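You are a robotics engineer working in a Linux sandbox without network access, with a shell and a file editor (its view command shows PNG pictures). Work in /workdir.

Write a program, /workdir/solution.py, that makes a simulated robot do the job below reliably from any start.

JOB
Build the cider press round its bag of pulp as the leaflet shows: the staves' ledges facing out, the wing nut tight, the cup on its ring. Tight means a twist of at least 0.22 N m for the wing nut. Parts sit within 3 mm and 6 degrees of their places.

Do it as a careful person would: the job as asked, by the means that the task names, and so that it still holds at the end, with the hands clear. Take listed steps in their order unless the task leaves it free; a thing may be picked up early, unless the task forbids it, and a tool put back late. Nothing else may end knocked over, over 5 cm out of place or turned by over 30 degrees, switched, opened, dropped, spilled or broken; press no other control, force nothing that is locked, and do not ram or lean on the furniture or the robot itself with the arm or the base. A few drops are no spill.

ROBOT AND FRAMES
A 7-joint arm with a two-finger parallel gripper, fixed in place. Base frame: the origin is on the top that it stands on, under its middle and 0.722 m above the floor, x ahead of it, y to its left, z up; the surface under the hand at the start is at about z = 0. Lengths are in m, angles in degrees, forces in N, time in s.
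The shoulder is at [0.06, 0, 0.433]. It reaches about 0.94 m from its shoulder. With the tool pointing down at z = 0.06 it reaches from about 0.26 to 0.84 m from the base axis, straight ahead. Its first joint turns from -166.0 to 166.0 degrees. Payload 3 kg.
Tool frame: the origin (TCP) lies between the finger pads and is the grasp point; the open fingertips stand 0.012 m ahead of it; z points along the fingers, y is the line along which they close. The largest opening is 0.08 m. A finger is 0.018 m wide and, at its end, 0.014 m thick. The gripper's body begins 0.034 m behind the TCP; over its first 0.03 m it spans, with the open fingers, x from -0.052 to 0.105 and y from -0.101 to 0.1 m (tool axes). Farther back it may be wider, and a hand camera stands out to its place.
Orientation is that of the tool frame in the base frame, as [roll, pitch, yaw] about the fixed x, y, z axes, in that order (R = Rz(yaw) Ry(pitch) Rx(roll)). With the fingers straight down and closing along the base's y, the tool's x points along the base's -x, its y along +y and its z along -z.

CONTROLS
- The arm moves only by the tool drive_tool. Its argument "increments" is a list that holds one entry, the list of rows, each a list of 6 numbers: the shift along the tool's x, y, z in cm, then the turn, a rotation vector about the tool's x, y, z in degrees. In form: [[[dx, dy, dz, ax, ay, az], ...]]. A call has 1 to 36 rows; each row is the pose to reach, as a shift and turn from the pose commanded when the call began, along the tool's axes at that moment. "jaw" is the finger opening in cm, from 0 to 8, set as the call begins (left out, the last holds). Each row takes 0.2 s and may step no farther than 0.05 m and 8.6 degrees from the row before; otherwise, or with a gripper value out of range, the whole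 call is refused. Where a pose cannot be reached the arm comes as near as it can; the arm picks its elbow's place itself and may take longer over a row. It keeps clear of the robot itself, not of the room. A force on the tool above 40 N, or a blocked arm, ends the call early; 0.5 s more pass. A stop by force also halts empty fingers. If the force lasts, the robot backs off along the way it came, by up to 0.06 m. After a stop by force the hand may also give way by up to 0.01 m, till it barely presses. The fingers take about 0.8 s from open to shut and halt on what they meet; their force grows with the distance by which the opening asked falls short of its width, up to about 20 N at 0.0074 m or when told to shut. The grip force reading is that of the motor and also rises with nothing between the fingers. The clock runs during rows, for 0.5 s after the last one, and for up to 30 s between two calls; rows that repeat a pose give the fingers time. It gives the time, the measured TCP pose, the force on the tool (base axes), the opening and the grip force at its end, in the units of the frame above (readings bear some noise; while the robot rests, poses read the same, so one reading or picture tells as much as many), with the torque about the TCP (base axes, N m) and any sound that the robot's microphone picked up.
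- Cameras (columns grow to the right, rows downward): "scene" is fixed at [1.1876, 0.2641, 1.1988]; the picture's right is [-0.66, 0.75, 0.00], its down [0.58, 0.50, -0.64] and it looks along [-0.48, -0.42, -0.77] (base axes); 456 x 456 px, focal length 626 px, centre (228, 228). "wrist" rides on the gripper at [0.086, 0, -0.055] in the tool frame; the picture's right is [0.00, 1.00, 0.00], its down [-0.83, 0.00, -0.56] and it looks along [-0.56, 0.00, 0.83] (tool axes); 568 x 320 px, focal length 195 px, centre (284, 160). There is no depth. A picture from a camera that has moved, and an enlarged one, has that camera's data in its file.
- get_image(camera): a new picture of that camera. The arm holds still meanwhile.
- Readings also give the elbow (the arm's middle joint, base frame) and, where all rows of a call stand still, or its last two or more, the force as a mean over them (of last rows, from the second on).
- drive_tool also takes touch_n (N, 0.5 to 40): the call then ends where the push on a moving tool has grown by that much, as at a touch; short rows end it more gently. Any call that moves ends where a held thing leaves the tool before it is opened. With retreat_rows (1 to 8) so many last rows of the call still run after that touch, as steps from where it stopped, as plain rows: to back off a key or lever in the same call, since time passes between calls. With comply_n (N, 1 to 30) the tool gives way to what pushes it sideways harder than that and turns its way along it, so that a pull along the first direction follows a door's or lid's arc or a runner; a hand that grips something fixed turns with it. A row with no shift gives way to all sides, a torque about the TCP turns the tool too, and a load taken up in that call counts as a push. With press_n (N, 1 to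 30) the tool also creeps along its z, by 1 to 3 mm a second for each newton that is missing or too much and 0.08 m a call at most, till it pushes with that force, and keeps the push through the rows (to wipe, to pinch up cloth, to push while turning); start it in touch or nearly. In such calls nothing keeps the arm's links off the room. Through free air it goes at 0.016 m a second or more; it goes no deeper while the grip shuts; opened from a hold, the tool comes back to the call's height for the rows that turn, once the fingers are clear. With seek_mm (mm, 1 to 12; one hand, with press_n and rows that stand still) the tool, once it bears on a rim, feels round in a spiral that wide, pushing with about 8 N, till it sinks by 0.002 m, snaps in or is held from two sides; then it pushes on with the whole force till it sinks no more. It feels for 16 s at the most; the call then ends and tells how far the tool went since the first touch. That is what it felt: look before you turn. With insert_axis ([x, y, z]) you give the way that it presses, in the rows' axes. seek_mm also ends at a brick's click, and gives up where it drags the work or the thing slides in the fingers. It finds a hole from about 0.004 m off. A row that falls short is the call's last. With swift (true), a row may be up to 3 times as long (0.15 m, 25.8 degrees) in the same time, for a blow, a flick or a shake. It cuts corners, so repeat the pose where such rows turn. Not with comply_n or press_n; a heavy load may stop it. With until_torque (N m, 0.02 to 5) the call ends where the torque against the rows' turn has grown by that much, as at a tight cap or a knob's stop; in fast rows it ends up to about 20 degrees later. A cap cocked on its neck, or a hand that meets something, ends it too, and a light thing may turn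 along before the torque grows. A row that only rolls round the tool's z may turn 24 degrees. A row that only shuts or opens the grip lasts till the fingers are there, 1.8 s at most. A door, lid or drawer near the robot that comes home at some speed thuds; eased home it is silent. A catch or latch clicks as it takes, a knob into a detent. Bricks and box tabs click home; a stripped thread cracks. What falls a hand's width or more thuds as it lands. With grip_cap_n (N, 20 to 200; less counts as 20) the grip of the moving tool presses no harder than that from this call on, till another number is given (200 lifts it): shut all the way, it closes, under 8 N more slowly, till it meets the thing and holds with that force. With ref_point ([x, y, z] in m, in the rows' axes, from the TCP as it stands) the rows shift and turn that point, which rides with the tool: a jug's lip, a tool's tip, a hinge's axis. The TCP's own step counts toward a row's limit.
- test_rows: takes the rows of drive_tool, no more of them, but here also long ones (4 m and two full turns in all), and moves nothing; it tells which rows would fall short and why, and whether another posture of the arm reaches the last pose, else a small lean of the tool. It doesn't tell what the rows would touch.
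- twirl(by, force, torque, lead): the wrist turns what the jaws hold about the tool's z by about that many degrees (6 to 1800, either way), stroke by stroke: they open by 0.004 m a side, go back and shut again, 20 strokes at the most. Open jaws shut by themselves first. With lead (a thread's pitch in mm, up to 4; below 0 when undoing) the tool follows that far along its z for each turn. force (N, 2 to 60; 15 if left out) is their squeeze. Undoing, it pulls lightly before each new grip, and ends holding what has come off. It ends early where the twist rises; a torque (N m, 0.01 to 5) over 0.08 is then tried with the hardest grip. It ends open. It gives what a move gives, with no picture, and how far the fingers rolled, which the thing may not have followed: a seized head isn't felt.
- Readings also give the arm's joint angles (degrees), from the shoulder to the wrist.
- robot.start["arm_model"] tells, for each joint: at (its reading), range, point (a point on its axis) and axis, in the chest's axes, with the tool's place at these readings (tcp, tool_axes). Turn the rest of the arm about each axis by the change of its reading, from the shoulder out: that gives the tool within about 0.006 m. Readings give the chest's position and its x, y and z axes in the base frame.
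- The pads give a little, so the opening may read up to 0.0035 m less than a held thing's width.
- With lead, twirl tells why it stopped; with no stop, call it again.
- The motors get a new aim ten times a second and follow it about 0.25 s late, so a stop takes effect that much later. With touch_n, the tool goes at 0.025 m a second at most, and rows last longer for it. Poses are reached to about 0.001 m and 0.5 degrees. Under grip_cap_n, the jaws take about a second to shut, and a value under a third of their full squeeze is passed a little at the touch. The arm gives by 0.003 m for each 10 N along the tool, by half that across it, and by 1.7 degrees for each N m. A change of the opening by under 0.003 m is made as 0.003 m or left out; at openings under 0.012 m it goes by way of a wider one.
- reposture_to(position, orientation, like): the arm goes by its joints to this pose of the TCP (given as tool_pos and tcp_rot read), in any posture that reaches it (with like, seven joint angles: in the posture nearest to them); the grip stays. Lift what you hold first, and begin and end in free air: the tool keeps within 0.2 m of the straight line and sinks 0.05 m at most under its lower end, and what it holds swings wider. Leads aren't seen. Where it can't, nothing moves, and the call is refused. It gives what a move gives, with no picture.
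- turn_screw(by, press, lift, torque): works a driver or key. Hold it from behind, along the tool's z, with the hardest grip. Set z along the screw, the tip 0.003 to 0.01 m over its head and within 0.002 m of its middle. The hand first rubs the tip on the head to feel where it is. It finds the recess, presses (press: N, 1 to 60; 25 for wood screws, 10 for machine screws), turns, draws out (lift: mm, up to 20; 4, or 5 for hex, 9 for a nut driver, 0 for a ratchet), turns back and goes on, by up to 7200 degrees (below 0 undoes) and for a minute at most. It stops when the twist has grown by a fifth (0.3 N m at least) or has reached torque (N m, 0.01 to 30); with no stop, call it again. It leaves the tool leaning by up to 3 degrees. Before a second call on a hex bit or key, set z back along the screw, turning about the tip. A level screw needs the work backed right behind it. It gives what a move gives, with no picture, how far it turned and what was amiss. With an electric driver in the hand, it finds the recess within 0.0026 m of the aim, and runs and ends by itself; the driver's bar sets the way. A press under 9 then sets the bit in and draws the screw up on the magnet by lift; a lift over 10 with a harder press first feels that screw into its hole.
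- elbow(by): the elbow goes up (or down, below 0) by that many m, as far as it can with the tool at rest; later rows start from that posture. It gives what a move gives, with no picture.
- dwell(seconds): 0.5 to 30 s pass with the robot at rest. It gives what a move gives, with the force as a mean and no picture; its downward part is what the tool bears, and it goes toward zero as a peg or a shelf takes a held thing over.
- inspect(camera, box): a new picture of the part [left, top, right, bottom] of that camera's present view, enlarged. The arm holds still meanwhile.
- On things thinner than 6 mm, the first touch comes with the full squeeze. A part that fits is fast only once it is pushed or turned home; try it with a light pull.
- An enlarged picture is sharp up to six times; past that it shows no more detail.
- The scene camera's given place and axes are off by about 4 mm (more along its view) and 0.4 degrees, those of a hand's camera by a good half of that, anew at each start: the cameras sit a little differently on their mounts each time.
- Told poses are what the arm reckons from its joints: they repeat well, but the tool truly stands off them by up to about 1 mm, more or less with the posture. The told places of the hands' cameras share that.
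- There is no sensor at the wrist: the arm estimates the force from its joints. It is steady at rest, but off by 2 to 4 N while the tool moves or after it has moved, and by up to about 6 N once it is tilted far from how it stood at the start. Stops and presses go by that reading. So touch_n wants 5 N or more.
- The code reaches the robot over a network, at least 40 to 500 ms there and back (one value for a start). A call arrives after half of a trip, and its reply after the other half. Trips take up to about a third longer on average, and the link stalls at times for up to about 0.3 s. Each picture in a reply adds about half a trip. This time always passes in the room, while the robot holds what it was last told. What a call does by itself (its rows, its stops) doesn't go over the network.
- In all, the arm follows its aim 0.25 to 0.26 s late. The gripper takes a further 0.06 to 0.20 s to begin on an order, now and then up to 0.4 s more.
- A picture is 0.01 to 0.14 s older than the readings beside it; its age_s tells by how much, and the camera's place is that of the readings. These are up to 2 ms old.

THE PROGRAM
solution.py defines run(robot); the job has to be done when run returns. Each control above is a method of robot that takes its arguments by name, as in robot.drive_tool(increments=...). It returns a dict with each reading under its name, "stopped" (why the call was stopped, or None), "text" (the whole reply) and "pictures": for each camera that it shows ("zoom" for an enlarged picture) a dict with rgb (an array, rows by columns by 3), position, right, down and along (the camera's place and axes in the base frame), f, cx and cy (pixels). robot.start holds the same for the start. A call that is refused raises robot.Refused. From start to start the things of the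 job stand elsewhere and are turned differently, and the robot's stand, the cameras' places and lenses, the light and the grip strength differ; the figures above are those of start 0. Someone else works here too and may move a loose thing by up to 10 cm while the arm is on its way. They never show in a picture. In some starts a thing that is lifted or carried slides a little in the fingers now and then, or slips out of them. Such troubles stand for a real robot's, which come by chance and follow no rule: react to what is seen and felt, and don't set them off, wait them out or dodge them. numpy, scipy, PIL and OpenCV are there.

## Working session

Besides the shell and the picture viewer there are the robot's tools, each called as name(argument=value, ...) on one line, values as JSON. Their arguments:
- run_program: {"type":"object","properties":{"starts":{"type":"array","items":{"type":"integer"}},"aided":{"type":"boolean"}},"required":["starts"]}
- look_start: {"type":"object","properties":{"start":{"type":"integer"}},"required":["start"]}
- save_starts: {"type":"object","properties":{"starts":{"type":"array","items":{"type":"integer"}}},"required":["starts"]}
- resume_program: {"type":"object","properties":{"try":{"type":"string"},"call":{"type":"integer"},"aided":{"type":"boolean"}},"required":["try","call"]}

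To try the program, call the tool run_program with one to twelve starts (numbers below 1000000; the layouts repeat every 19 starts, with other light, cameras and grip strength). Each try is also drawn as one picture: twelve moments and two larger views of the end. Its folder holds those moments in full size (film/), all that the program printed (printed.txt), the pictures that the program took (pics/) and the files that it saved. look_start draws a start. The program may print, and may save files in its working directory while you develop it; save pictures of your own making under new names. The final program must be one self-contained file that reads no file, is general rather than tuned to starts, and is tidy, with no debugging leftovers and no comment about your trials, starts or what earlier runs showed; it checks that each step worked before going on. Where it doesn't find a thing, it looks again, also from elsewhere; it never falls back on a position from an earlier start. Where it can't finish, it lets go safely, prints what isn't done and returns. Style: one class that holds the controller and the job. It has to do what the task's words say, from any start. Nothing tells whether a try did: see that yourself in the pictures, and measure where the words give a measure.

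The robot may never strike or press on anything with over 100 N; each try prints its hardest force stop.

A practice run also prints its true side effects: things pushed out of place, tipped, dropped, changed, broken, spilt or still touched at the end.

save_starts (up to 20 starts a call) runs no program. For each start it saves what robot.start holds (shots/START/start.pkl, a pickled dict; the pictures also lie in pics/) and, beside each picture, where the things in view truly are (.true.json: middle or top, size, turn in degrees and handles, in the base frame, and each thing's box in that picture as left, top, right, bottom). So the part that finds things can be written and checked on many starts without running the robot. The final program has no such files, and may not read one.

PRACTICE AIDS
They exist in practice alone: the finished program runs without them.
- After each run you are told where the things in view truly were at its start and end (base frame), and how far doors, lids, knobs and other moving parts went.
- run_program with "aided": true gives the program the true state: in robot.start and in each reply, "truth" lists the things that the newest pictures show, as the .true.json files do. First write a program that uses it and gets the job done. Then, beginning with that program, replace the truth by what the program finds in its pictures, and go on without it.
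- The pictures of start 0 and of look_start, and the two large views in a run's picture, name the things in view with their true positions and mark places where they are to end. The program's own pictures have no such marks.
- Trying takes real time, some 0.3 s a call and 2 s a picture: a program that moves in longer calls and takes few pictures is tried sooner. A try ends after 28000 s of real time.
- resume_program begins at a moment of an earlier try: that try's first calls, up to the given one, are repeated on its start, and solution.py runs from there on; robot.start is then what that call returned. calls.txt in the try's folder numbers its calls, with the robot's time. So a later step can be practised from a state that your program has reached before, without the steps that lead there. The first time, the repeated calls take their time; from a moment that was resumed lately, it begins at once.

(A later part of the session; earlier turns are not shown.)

```bash
cd /workdir; export OMP_NUM_THREADS=1 OPENBLAS_NUM_THREADS=1; sed -i "s/L=L\[L.index('squeezed'):\]/L=L[max(L.find('squeezed'),L.find('wing nut seat') if 'squeezed' not in L else 0):]/; s/initial=0)>1.0/initial=0)>float((sys.argv+[1])[2])/" dev/t_stack.py; timeout 400 python3 dev/t_stack.py 044_start118 0 | cut -c1-100 | tail -40; grep "jaws\|wound" runs/044_start118/log.txt | cut -c1-110 | head -24
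```

```text
18 s b                - | b                - | h   4.6   0.7 -4.6 | h   0.5  -0.4  0.5
20 s b  -0.3  18.1 -0.0 | b                - | h                - | h   0.5  -0.3  0.5
22 s b  -0.4  18.2  0.3 | b                - | h                - | h   0.5  -0.2  0.5
23 s b  -0.3  18.1 -0.8 | b   1.3 -17.1  0.9 | h   0.5  -0.6 -0.0 | h   0.3  -0.2 -0.7
25 s b  -0.4  18.2 -0.3 | b   0.8 -17.0  0.6 | h   0.4  -0.7  0.4 | h   0.0   0.2  0.7
27 s b  -0.4  17.9 -0.3 | b   1.2 -16.7 -0.0 | h   0.5  -0.9  0.3 | h  -0.1   0.1  0.5
29 s b  -0.6  17.0 -1.3 | b   1.0 -17.2  0.3 | h   0.3  -1.2  0.3 | h  -0.3  -0.2  0.2
== dwell 0
31 s b  -0.5  17.1 -1.2 | b   1.2 -17.1  0.1 | h   0.4  -1.1  0.3 | h  -0.1  -0.1  0.7
== dwell 1
32 s b  -0.5  17.1 -1.2 | b   1.0 -17.2  0.1 | h   0.4  -1.1  0.2 | h  -0.1  -0.1  0.6
== dwell 2
33 s b  -0.4  17.1 -1.3 | b   1.0 -17.2  0.0 | h   0.3  -1.0  0.0 | h  -0.2  -0.0  0.7
== dwell 3
34 s b  -0.5  17.0 -1.3 | b   1.2 -17.1  0.0 | h   0.3  -1.0  0.0 | h  -0.3  -0.1  0.5
== dwell 4
35 s b  -0.5  17.0 -1.3 | b   1.1 -17.1  0.3 | h   0.3  -0.9  0.0 | h  -0.3  -0.1  0.5
== dwell 5
36 s b  -0.5  16.9 -1.2 | b   1.1 -17.2  0.1 | h   0.3  -1.0  0.0 | h  -0.4  -0.2  0.5
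37 s b  -0.6  16.9 -1.2 | b   1.1 -17.3  0.1 | h   0.3  -1.0 -0.2 | h  -0.4  -0.1  0.5
39 s b  -0.6  16.7 -1.3 | b   1.2 -17.6  0.4 | h   0.4  -1.1 -0.3 | h  -0.4  -0.3  0.3
41 s b  -0.6  16.5 -1.3 | b   1.1 -17.7 -0.2 | h   0.3  -1.3 -0.3 | h  -0.5  -0.5  0.4
43 s b  -0.7  16.2 -1.3 | b   1.2 -18.0 -0.1 | h   0.3  -1.5 -0.3 | h  -0.5  -0.7  0.4
45 s b  -0.7  16.3 -1.3 | b   1.3 -18.0  0.5 | h   0.3  -1.5 -0.3 | h  -0.4  -0.8  0.2
47 s b  -0.6  16.0 -1.3 | b   1.3 -17.5  2.1 | h   0.3  -1.6 -0.4 | h  -0.4  -0.9  0.2
49 s b                - | b   1.4 -18.5  0.3 | h   0.3  -1.8 -0.4 | h  -0.5  -1.1  0.2
51 s b  -0.5  15.6 -1.3 | b   1.3 -18.6  0.4 | h                - | h  -0.4  -1.2  0.2
53 s b  -0.5  15.7 -1.1 | b   1.1 -18.4  0.9 | h   0.2  -1.9 -0.3 | h  -0.5  -1.4 -0.1
55 s b  -0.8  16.1 -0.2 | b   1.0 -18.8  0.1 | h   0.1  -2.1 -0.4 | h  -0.6  -1.5  0.2
57 s b  -1.0  15.5 -1.3 | b   0.7 -18.8  0.3 | h  -0.1  -2.0 -0.3 | h  -0.9  -1.3  0.1
59 s b                - | b   0.7 -18.5  0.2 | h  -0.3  -1.9 -0.4 | h  -0.9  -1.3  0.4
61 s b  -1.0  15.5 -1.3 | b   0.8 -18.7  0.2 | h                - | h  -0.8  -1.4  0.2
63 s b  -1.3  15.4 -1.2 | b   0.4 -18.7  0.7 | h  -0.3  -2.1 -0.5 | h  -1.0  -1.6  0.1
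65 s b  -1.3  15.9 -0.5 | b   0.7 -18.9  0.3 | h  -0.3  -2.2 -0.5 | h  -0.9  -1.6  0.3
67 s b  -1.5  15.5 -1.2 | b   0.4 -19.0  0.0 | h  -0.1  -2.2 -0.3 | h  -1.1  -1.6 -0.2
    lag 31.78 True 1 0
71 f b                - | b   0.2 -18.6  1.5 | h  -0.3  -4.5 -0.7 | h  -0.0  -2.4 -0.3
72 f b  -1.3  16.3 -0.6 | b  -0.4 -19.4  1.3 | h   0.8  -2.5 -0.9 | h   0.2  -2.2 -0.3
73 f b  -1.3  16.2 -2.9 | b                - | h  -1.1   2.0 -1.1 | h  -0.4  -1.1 -0.1
74 f b  -2.1  16.5 -0.9 | b   0.2 -18.7  0.0 | h  -0.0  -2.2  0.0 | h  -1.1  -1.4 -0.8
    wound False [-2.2  3.1 -4.4] [ 0.07 -0.03  0.03] 99.4 0.0286
      jaws 0.04 dF [-0.1 -0.2 -0. ] dpos [-0.26 -0.28  0.05] q7 -75
      jaws 0 dF [0.05 0.92 0.1 ] dpos [-0.05  0.3  -0.1 ] q7 -82
    wound False [-3.9  3.7 -1.9] [ 0.31 -0.13  0.05] 99.0 0.0286
      jaws 0.04 dF [-3.09  3.79  0.39] dpos [-0.  0.  0.] q7 99
      jaws 0.04 dF [0.07 0.21 0.  ] dpos [-0.28 -0.28 -0.18] q7 -80
      jaws 0 dF [-0.1   2.71 -0.01] dpos [ 0.31  0.65 -0.01] q7 -81
    wound False [-2.6  2.8 -1. ] [0.17 0.02 0.06] 100.0 0.0286
      jaws 0.04 dF [-3.4   2.19  0.8 ] dpos [0.0002 0.     0.1   ] q7 100
      jaws 0.04 dF [-0.48  0.54 -0.2 ] dpos [-0.35  0.06 -0.29] q7 -80
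      jaws 0 dF [-0.46  1.25 -0.6 ] dpos [-0.04  0.3   0.  ] q7 -80
    wound False [-1.2  4.9 -1.6] [-0.11  0.06  0.14] 99.9 0.0286
      jaws 0.04 dF [-3.11 -0.07 -0.4 ] dpos [-1.02  0.08  0.1 ] q7 100
      jaws 0.04 dF [-0.27 -0.24 -0.  ] dpos [-0.27 -0.52 -0.09] q7 -80
      jaws 0 dF [-0.05  2.01  0.8 ] dpos [0.14 0.52 0.1 ] q7 -80
    wound False [ 0.2  6.2 -2. ] [ 0.35 -0.03  0.1 ] 99.9 0.0286
      jaws 0.04 dF [-4.54 -0.83  0.1 ] dpos [-0.  0.  0.] q7 100
      jaws 0.04 dF [ 0.0005 -0.0005 -0.1   ] dpos [-0.39 -0.66 -0.11] q7 -79
      jaws 0 dF [-0.1   2.41  0.41] dpos [0.24 0.53 0.1 ] q7 -80
    wound False [-5.6  3.5 -0.9] [ 0.23 -0.12  0.16] 98.8 0.0286
      jaws 0.04 dF [-2.73  4.09  0.  ] dpos [-0.0124  0.0992  0.0003] q7 99
      jaws 0.04 dF [-0.06  0.4  -0.2 ] dpos [-0.08 -0.44 -0.17] q7 -80
      jaws 0 dF [0.22 2.25 0.4 ] dpos [-0.08  0.6  -0.  ] q7 -81
    wound False [-3.5  2.7 -0.5] [-0.03  0.15  0.07] 99.1 0.0286
```

```bash
cd /workdir; cat > /tmp/e1.py <<'EOF'
import sys; sys.path.insert(0,'/workdir/dev'); from ed import *
sub('p8_job','''        The last strokes are short and quick, so that the parts under the nut have no time to creep.
''','''        A grip off the hub's middle jolts the stack, so each grip is set by the side push felt in the one before.
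        The last strokes are short and quick, so that the parts under the nut have no time to creep.
''')
sub('p8_job','''        driven, stalls, wary = False, 0, 0
''','''        driven, stalls, wary, aside = False, 0, 0, 0.0
''')
sub('p8_job','''key=lambda t: gap(t, self.aim)[1])
            self.jaws(0.04)
''','''key=lambda t: gap(t, self.aim)[1]) @ shift(y=aside)
            self.jaws(0.04)
''')
sub('p8_job','''            self.jaws(0)
            tool, driven = self.tool''','''            unloaded = self.force
            self.jaws(0)
            aside = np.clip(aside + 0.2 * MM * (self.force - unloaded) @ tool[:3, 1], -1.5 * MM, 1.5 * MM)
            log("    side push", (self.force - unloaded) @ tool[:3, 1], 1000 * aside)
            tool, driven = self.tool''')
sub('p8_job','''stride=0.004, swing=3, press_n=8)''','''stride=0.002, swing=2, press_n=8)''')
EOF
python3 /tmp/e1.py; tools/res.sh 043_start118 14; cat >> dev/resume.txt <<'EOF'
job.stand_by(next(t for t in job.things if t.name=='cup')); job.fill(LEAFLET[14]); job.inspect_press(); raise Impasse('over')
EOF
```

```text
2347 lines
runs/043_start118 time 880.2
622 880.2 s drive_tool
```

resume_program(try="043_start118", call=622)

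```text
start 118: the program ran to its end; ended at 1310 s after 267 calls; force stops 0; side effects: none; picture: runs/045_start118/film.png
truly, at the start (base frame, m): press stand middle [0.472, 0.158, 0.12], turned 104.0 degrees; stave middle [0.732, 0.325, 0.062], turned -96.0 degrees; stave middle [0.73, 0.502, 0.062], turned -27.0 degrees; stave middle [0.642, 0.244, 0.062], turned -120.0 degrees; stave middle [0.664, 0.07, 0.062], turned 81.0 degrees; stave middle [0.572, 0.484, 0.007], turned 19.0 degrees; stave middle [0.769, 0.376, 0.062], turned 121.0 degrees; stave middle [0.691, 0.491, 0.062], turned -21.0 degrees; stave middle [0.677, 0.336, 0.062], turned -130.0 degrees; hoop middle [0.815, 0.196, 0.017], turned 172.0 degrees; half plate middle [0.324, 0.028, 0.023], turned -134.0 degrees; half plate middle [0.267, -0.03, 0.023], turned -134.0 degrees; packing block middle [0.376, -0.236, 0.019], turned 42.0 degrees; packing block middle [0.47, -0.108, 0.019], turned -128.0 degrees; iron disc middle [0.171, -0.192, 0.015], turned 50.0 degrees; enamel cup middle [0.264, -0.123, 0.027], turned -134.0 degrees
truly, at the end (base frame, m): press stand middle [0.472, 0.157, 0.12], turned 103.0 degrees; stave middle [0.492, 0.071, 0.128], turned 13.0 degrees; stave middle [0.465, 0.189, 0.128], turned -167.0 degrees; stave middle [0.428, 0.162, 0.128], turned -122.0 degrees; stave middle [0.447, 0.079, 0.128], turned -32.0 degrees; stave middle [0.511, 0.182, 0.128], turned 148.0 degrees; stave middle [0.53, 0.098, 0.128], turned 58.0 degrees; stave middle [0.42, 0.117, 0.128], turned -77.0 degrees; stave middle [0.537, 0.144, 0.128], turned 103.0 degrees; hoop middle [0.479, 0.131, 0.166], turned 103.0 degrees; half plate middle [0.473, 0.159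, 0.169], turned 103.0 degrees; half plate middle [0.486, 0.102, 0.169], turned -77.0 degrees; packing block middle [0.496, 0.135, 0.193], turned -77.0 degrees; packing block middle [0.462, 0.126, 0.193], turned 102.0 degrees; iron disc middle [0.479, 0.13, 0.209], turned -91.0 degrees; enamel cup middle [0.505, 0.256, 0.045], turned -75.0 degrees
Stopped: over.
Not done: cup not in its place.
```

```bash
cd /workdir; export OMP_NUM_THREADS=1 OPENBLAS_NUM_THREADS=1; timeout 400 python3 dev/t_stack.py 045_start118 0 | cut -c1-100 | awk 'NR%3==0' | tail -12; grep "side push" runs/045_start118/log.txt | awk '{printf "%s/%s ",$3,$4}'; grep "final [hb]" runs/045_start118/log.txt | cut -c1-70
```

```text
17 s b   0.1  18.4 -0.3 | b   1.6 -17.1  1.0 | h   0.7  -0.7 -0.0 | h   0.6  -0.0 -0.3
23 s b  -0.2  17.7 -1.2 | b   1.2 -16.4 -0.0 | h   0.5  -0.7  0.3 | h   0.1   0.4  0.7
29 s b   0.0  17.6 -1.2 | b   1.4 -16.8  0.7 | h   0.8  -0.7  0.1 | h   0.2   0.3  0.5
35 s b  -0.1  17.4 -1.3 | b   1.4 -16.7 -0.4 | h   0.6  -0.7 -0.1 | h   0.0  -0.0  0.3
41 s b  -0.3  18.0  0.1 | b   1.3 -16.8  1.3 | h   0.5  -0.8 -0.1 | h  -0.1  -0.1  0.2
47 s b                - | b   1.0 -16.7 -0.2 | h   0.3  -0.8 -0.2 | h  -0.3   0.1  0.3
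53 s b  -0.6  17.4 -0.3 | b   0.8 -17.5  0.6 | h   0.2  -1.0 -0.4 | h  -0.4  -0.2  0.3
    lag 28.96 True 1 0
61 f b  -0.8  16.7 -1.7 | b                - | h  -0.1  -1.4 -0.3 | h   0.5   0.1  0.2
0.23/0.0466 0.82/0.21 -1.74/-0.14 1.77/0.22 1.25/0.47 1.16/0.7 0.86/0.87 -0.41/0.79 -0.1/0.77 0.47/0.86 -1.25/0.61 0.67/0.74 -2.73/0.2 -1.38/-0.0778 2.05/0.33 1.57/0.65 1.06/0.86 -2.38/0.38 -1.91/0.0011   final hoop [ -0.4  -0.2 148.1][0.5 1.  0.4] [0.0004, 1.24] 0.74 358.
  final half plate [  0.3  -0.4 145.9][  0.6  -0.3 179.9] [0.0005, 0.7
  final half plate [  0.2  -0.7 145.4][ 1.1 -0.5 -0.3] [0.0012, 1.19] 
  final block [  1.1 -17.6 173.3][   1.1    0.1 -179.6] [0.0012, 1.18]
  final block [ -0.4  17.8 173.5][ 0.2  0.5 -0.6] [0.0004, 0.85] 0.81 
```

```bash
cd /workdir; grep -n "self.jaws(.*=\|self.opening" dev/p*.py | cut -c1-140; cat > /tmp/e1.py <<'EOF'
import sys; sys.path.insert(0,'/workdir/dev'); from ed import *
cut('p6_control','    def jaws(self','    def travel(self','''    def jaws(self, opening):
        """Sets the fingers' opening; by how much that changed the force, along the tool's axes."""
        force = self.force
        self.move(self.aim, jaw=round(100 * min(opening, 0.08), 3))
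        return (self.force - force) @ self.tool[:3, :3]

''')
sub('p6_control','''        self.opening = robot.start["width"]
''','')
sub('p8_job','''so each grip is set by the side push felt in the one before.''','''so each grip is set by the side pushes felt in those before.''')
sub('p8_job','''aside = False, 0, 0, 0.0
''','''aside = False, 0, 0, np.zeros(3)
''')
sub('p8_job','''key=lambda t: gap(t, self.aim)[1]) @ shift(y=aside)
''','''key=lambda t: gap(t, self.aim)[1])
            tool = tool @ pose(aside.clip(-1.5, 1.5) * MM)
''')
sub('p8_job','''            unloaded = self.force
            self.jaws(0)
            aside = np.clip(aside + 0.2 * MM * (self.force - unloaded) @ tool[:3, 1], -1.5 * MM, 1.5 * MM)
            log("    side push", (self.force - unloaded) @ tool[:3, 1], 1000 * aside)
''','''            aside += 0.15 * Y * self.jaws(0).clip(-3, 3)
''')
sub('p8_job','''            self.jaws(0.04)
            self.move(self.aim @ shift(z=-0.03), stride=0.008)
''','''            aside += 0.08 * X * self.jaws(0.04).clip(-4, 4)
            log("    aside", aside)
            self.move(self.aim @ shift(z=-0.03), stride=0.008)
''')
EOF
python3 /tmp/e1.py; grep -n "self.opening" dev/p*.py; tools/res.sh 043_start118 14; cat >> dev/resume.txt <<'EOF'
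job.stand_by(next(t for t in job.things if t.name=='cup')); job.fill(LEAFLET[14]); job.inspect_press(); raise Impasse('over')
EOF
```

```text
dev/p6_control.py:24:        self.opening = robot.start["width"]
dev/p6_control.py:69:        self.opening = min(opening, 0.08)
dev/p6_control.py:70:        self.move(self.aim, jaw=round(100 * self.opening, 3), **options)
2347 lines
runs/043_start118 time 880.2
622 880.2 s drive_tool
```

resume_program(try="043_start118", call=622)

```text
start 118: the program ran to its end; ended at 1324 s after 276 calls; force stops 0; side effects: none; picture: runs/046_start118/film.png
truly, at the start (base frame, m): press stand middle [0.472, 0.158, 0.12], turned 104.0 degrees; stave middle [0.732, 0.325, 0.062], turned -96.0 degrees; stave middle [0.73, 0.502, 0.062], turned -27.0 degrees; stave middle [0.642, 0.244, 0.062], turned -120.0 degrees; stave middle [0.664, 0.07, 0.062], turned 81.0 degrees; stave middle [0.572, 0.484, 0.007], turned 19.0 degrees; stave middle [0.769, 0.376, 0.062], turned 121.0 degrees; stave middle [0.691, 0.491, 0.062], turned -21.0 degrees; stave middle [0.677, 0.336, 0.062], turned -130.0 degrees; hoop middle [0.815, 0.196, 0.017], turned 172.0 degrees; half plate middle [0.324, 0.028, 0.023], turned -134.0 degrees; half plate middle [0.267, -0.03, 0.023], turned -134.0 degrees; packing block middle [0.376, -0.236, 0.019], turned 42.0 degrees; packing block middle [0.47, -0.108, 0.019], turned -128.0 degrees; iron disc middle [0.171, -0.192, 0.015], turned 50.0 degrees; enamel cup middle [0.264, -0.123, 0.027], turned -134.0 degrees
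truly, at the end (base frame, m): press stand middle [0.473, 0.157, 0.12], turned 103.0 degrees; stave middle [0.493, 0.071, 0.128], turned 13.0 degrees; stave middle [0.466, 0.189, 0.128], turned -167.0 degrees; stave middle [0.429, 0.162, 0.128], turned -122.0 degrees; stave middle [0.448, 0.079, 0.128], turned -32.0 degrees; stave middle [0.511, 0.181, 0.128], turned 148.0 degrees; stave middle [0.531, 0.098, 0.128], turned 58.0 degrees; stave middle [0.421, 0.116, 0.128], turned -77.0 degrees; stave middle [0.538, 0.144, 0.128], turned 103.0 degrees; hoop middle [0.48, 0.131, 0.166], turned 103.0 degrees; half plate middle [0.474, 0.159, 0.169], turned 103.0 degrees; half plate middle [0.486, 0.102, 0.169], turned -77.0 degrees; packing block middle [0.496, 0.135, 0.193], turned -77.0 degrees; packing block middle [0.463, 0.126, 0.193], turned 102.0 degrees; iron disc middle [0.48, 0.13, 0.209], turned -91.0 degrees; enamel cup middle [0.507, 0.256, 0.045], turned -34.0 degrees
Stopped: over.
Not done: cup not in its place.
```

```bash
cd /workdir; export OMP_NUM_THREADS=1 OPENBLAS_NUM_THREADS=1; timeout 400 python3 dev/t_stack.py 046_start118 0 | cut -c1-100 | awk 'NR%3==0' | tail -12; grep "aside" runs/046_start118/log.txt | awk '{$1=""; printf "%s",$0}'; echo; grep "wound" runs/046_start118/log.txt | cut -d'[' -f2 | tr '\n' ' '; grep "final [hb]" runs/046_start118/log.txt | cut -c1-70
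```

```text
18 s b  -0.6  15.9 -4.0 | b                - | h   2.7   0.3 -2.5 | h   0.3  -0.3  0.6
23 s b  -0.6  17.4 -0.3 | b   0.6 -17.7  0.4 | h   0.1  -1.4  0.4 | h  -0.3  -0.4  0.6
29 s b  -0.8  16.6 -1.3 | b   0.7 -17.6  0.4 | h   0.1  -1.5  0.1 | h  -0.4  -0.5  0.5
35 s b  -0.9  16.1 -1.2 | b   1.0 -18.2  0.7 | h   0.1  -1.8 -0.2 | h  -0.4  -1.1  0.4
41 s b                - | b   0.9 -18.2  0.6 | h   0.3  -1.7 -0.4 | h  -0.3  -1.1  0.1
47 s b  -0.5  17.1 -0.4 | b   1.3 -17.8  0.4 | h   0.6  -1.2 -0.4 | h   0.1  -0.6 -0.0
53 s b  -0.4  16.8 -1.2 | b   1.4 -17.5  0.4 | h                - | h   0.2  -0.3  0.1
59 s b  -0.5  16.8 -1.4 | b   1.3 -17.4  0.4 | h   0.7  -0.8 -0.5 | h   0.1  -0.3 -0.0
63 f b  -0.0  16.8  1.2 | b   1.2 -17.3  1.3 | h   1.1  -2.3 -1.2 | h   1.3  -0.9 -0.7
66 f b  -1.0  17.6 -1.4 | b   1.3 -17.4  0.2 | h   1.0  -1.0  0.3 | h  -0.2   0.3 -0.4
 [-0.16 -0.23 0. ] [-0.38 -0.18 0. ] [-0.67 -0.1 0. ] [-0.64 0.15 0. ] [-0.68 0.48 0. ] [-0.49 0.56 0. ] [-0.38 0.57 0. ] [-0.7 0.7 0. ] [-0.67 0.91 0. ] [-0.64 0.65 0. ] [-0.46 0.6 0. ] [-0.35 0.41 0. ] [-0.25 0.11 0. ] [-0.26 -0.1 0. ] [-0.34 0.24 0. ] [-0.38 0.67 0. ] [-0.29 0.71 0. ] [-0.34 0.45 0. ] [-0.37 0.22 0. ]
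 3.   2.1 -4.2]  -0.3  1.8 -1.9]  -0.7  2.2 -1.2]  -3.4  4.3 -0.8]  -4.5 -0.3 -1.1]  -4.5  0.4  0.1]   1.4 -0.5 -2.3]   0.1  0.1 -2.3]   1.6  6.8 -0.7]   1.   0.4 -1.2]    final hoop [ -0.4  -0.6 147.6][-0.   0.9  0.4] [0.0009, 1.03] 0.75 3
  final half plate [  0.8  -0.4 145.6][  0.8  -0.4 179.9] [0.001, 0.93
  final half plate [  0.9  -0.8 145.4][ 0.9 -0.5  0.2] [0.0012, 1.05] 
  final block [  1.6 -17.6 173.1][   0.7   -0.  -179.5] [0.0017, 0.84]
  final block [  0.2  17.7 173.2][-0.1  0.4 -0.6] [0.0005, 0.78] 0.83 
```

```bash
cd /workdir; export OMP_NUM_THREADS=1 OPENBLAS_NUM_THREADS=1; grep -n '"hoop"' dev/p4_shapes.py; grep -n "def lathe" -A16 dev/p1_geom.py; grep -n "def ring\|def tube" -A10 dev/p1_geom.py dev/p4_shapes.py; awk '/== 652 hoop/{f=1} /== 710/{f=0} f' runs/043_start132/log.txt | grep -v "swing\|round" | cut -c1-150 | head -40
```

```text
44:    "hoop": make_shape([*tube(65.3, 68.5, 0, 16, 48), *around([box(68.5, 90, -7, 7, 0, 16)], 2)]),
88:def lathe(*profile, sides=24, start=0, end=360):
89-    """Corners of a round solid, or of a sector of it, from (radius, height) pairs."""
90-    return np.array([r * heading(a) + h * Z for r, h in profile
91-                     for a in np.linspace(start, end, sides + 1)])
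92-
93-
94-def tube(inner, outer, z0, z1, sides=36, skip=0):
95-    step = 360 / sides
96-    return [lathe((inner, z0), (outer, z0), (inner, z1), (outer, z1), sides=1, start=k * step,
97-                  end=(k + 1) * step) for k in range(skip, sides - skip)]
98-
99-
100-def depth_in(shape, points):
101-    """For each point and solid, how far the point lies outside (below 0: inside) that solid."""
102-    return np.maximum.reduceat(points @ shape.planes[:, :3].T + shape.planes[:, 3], shape.first, axis=1)
103-
104-
dev/p1_geom.py:94:def tube(inner, outer, z0, z1, sides=36, skip=0):
dev/p1_geom.py-95-    step = 360 / sides
dev/p1_geom.py-96-    return [lathe((inner, z0), (outer, z0), (inner, z1), (outer, z1), sides=1, start=k * step,
dev/p1_geom.py-97-                  end=(k + 1) * step) for k in range(skip, sides - skip)]
dev/p1_geom.py-98-
dev/p1_geom.py-99-
dev/p1_geom.py-100-def depth_in(shape, points):
dev/p1_geom.py-101-    """For each point and solid, how far the point lies outside (below 0: inside) that solid."""
dev/p1_geom.py-102-    return np.maximum.reduceat(points @ shape.planes[:, :3].T + shape.planes[:, 3], shape.first, axis=1)
dev/p1_geom.py-103-
dev/p1_geom.py-104-
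== 652 hoop seat [796.9 292.3   9. ][   0.     0.  -159.5] grip [83.  0. 17.][-180.  -20. -180.] [  23.   63.   -1.   92.    2.    5. -180.] [ 29.  24
  confirm hoop [795.9 292.4   9. ][   0.     0.  -159.5] moved [0.0011, 0.0201] support 0.74 72.11
   [view 120]
  confirm hoop [795.6 292.4   9. ][   0.     0.  -159.6] moved [0.0003, 0.0764] support 0.75 143.89
   [view 121]
  feel None short [ 0.78 -0.07 -0.6 ] force [-2.5 -0.5  2.3]
  gripped 0.0136 0.014 36.9 [-2.6 -0.9  1.6]
  held hoop change [ -0.74  -0.2    2.56  -5.85 -53.51 -16.82] support [0.77, 0.86] 90.0 0.0136
   [view 122]
  drop seat caution 1.0 room 0.0051 [ 28.  22. -12. 129.  -5.  44. -24.]
  held hoop change [-0.01  0.02  0.05  0.68  0.34 -0.4 ] support [0.87, 0.87] 90.0 0.0136
   [view 123]
  stand moved [-0.95 -0.68 -0.26 -0.34  0.15  0.71] support 0.88 111.55
   [view 124]
  held hoop change [-0.02  0.    0.    0.29  0.39  0.07] support [0.87, 0.87] 90.0 0.0136
   [view 125]
  stand moved [ 0.23  0.51  0.58  0.19 -0.34  2.42] support 0.87 57.58
   [view 126]
  line up [ 0.51 -1.03 -0.3 ] [-0.0865 -0.0329 -0.0201]
  held hoop change [ 0.    0.    0.   -0.57  0.07 -0.48] support [0.88, 0.88] 90.0 0.0136
   [view 127]
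  stand moved [ 0.19 -0.05 -0.24 -0.01  0.08  0.26] support 0.88 58.56
   [view 128]
  line up [-0.47  0.37  0.34] [-0.0766 -0.0163 -0.0155]
  feel None short [0.87 0.98 1.18] force [-1.2 -0.1  3.5]
  seated? [ 0.35  1.34 -2.82] 0 0
  stand moved [-0.12 -0.09  0.13 -0.37  0.36 -2.28] support 0.82 139.45
   [view 129]
   [view 130]
  in seat [ -1.7  -0.7 146.2][ -0.1   1.2 179.4] [0.56, 0.64] 73.28
Setback: a hoop does not sit as it should.
hoop [] []
  search hoop 4 [['[469.6  52.2 157.7][ 0.6  0.5 44.3]', 0.8]]
   [view 131]
   [view 132]
   [view 133]
   [view 134]
```

```bash
cd /workdir; export OMP_NUM_THREADS=1 OPENBLAS_NUM_THREADS=1; python3 dev/t_views.py 043_start132 2 1.2 121 127 128 130
```

```text
(no output)
```

View /workdir/pics/views.png

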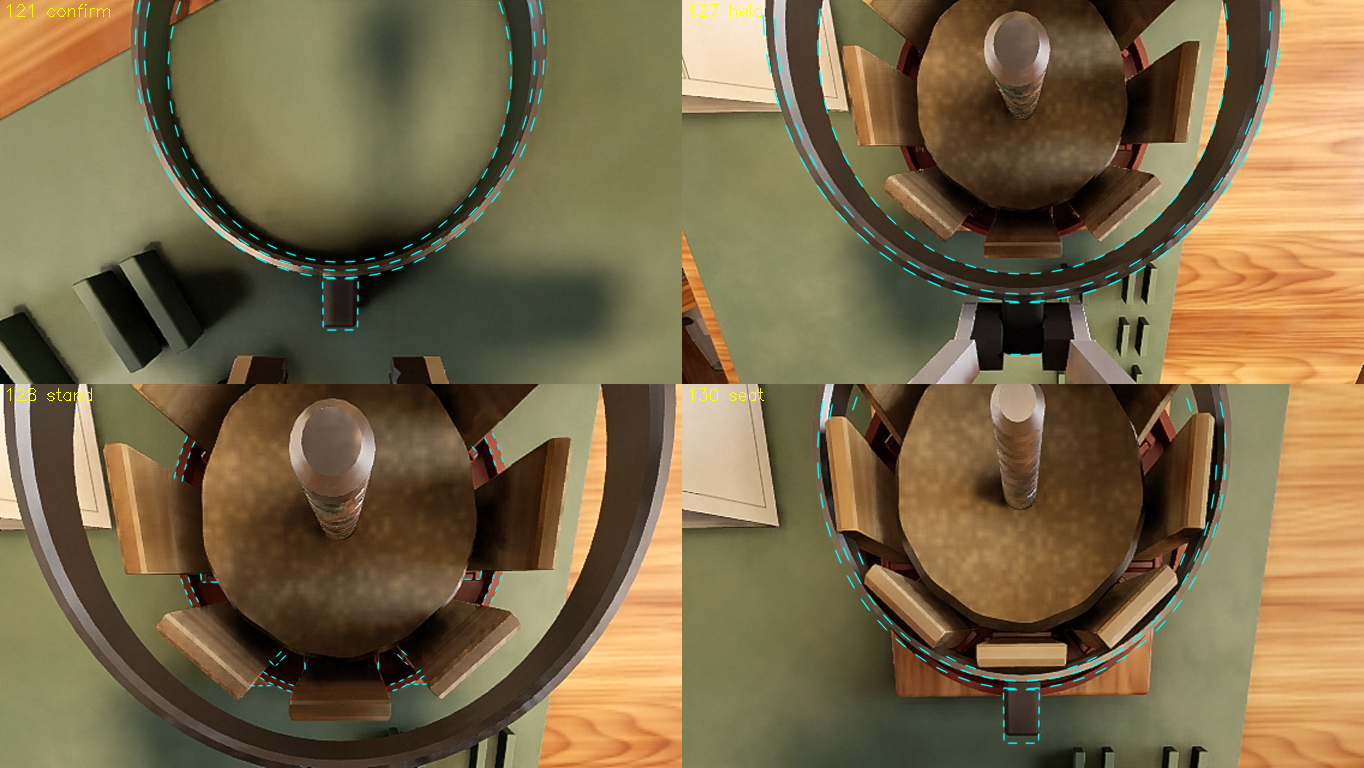

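```bash
cd /workdir; wc -l dev/p*.py; ls dev tools
```

```text
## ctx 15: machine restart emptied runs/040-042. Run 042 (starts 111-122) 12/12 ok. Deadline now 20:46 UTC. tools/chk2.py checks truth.
   202 dev/p1_geom.py
    69 dev/p2_arm.py
   188 dev/p3_vision.py
   109 dev/p4_shapes.py
   152 dev/p4b_grips.py
   349 dev/p5_find.py
   292 dev/p6_control.py
   274 dev/p7_plan.py
   641 dev/p8_job.py
  2276 total
dev:
__pycache__
base.py
build.py
cal_test.py
dbg.py
devlib.py
droplib.py
droptest.py
ed.py
inject.py
leaf.py
p1_geom.py
p2_arm.py
p3_vision.py
p4_shapes.py
p4b_grips.py
p5_find.py
p6_control.py
p7_plan.py
p8_job.py
resume.py
resume.txt
show_found.py
t_anchor.py
t_case.py
t_cases.py
t_cup.py
t_drag.py
t_drift.py
t_dropview.py
t_eps.py
t_fallen.py
t_final.py
t_find.py
t_fv.py
t_hold.py
t_last4.py
t_leaf.py
t_lost.py
t_map.py
t_mat.py
t_odd.py
t_oddplan.py
t_ph.py
t_ph2.py
t_plan.py
t_ref.py
t_ring.py
t_run1.py
t_seats.py
t_sq.py
t_stack.py
t_state.py
t_views.py
t_why.py
t_why2.py
tiptest.py
x_drag.py
x_nut.py
x_socket.py
x_tight.py
x_watch.py

tools:
chk.py
chk2.py
drift.py
finals.py
find_all.sh
mont.py
odd.sh
plan_all.sh
res.sh
slips.py
tail.sh
vafter.sh
```

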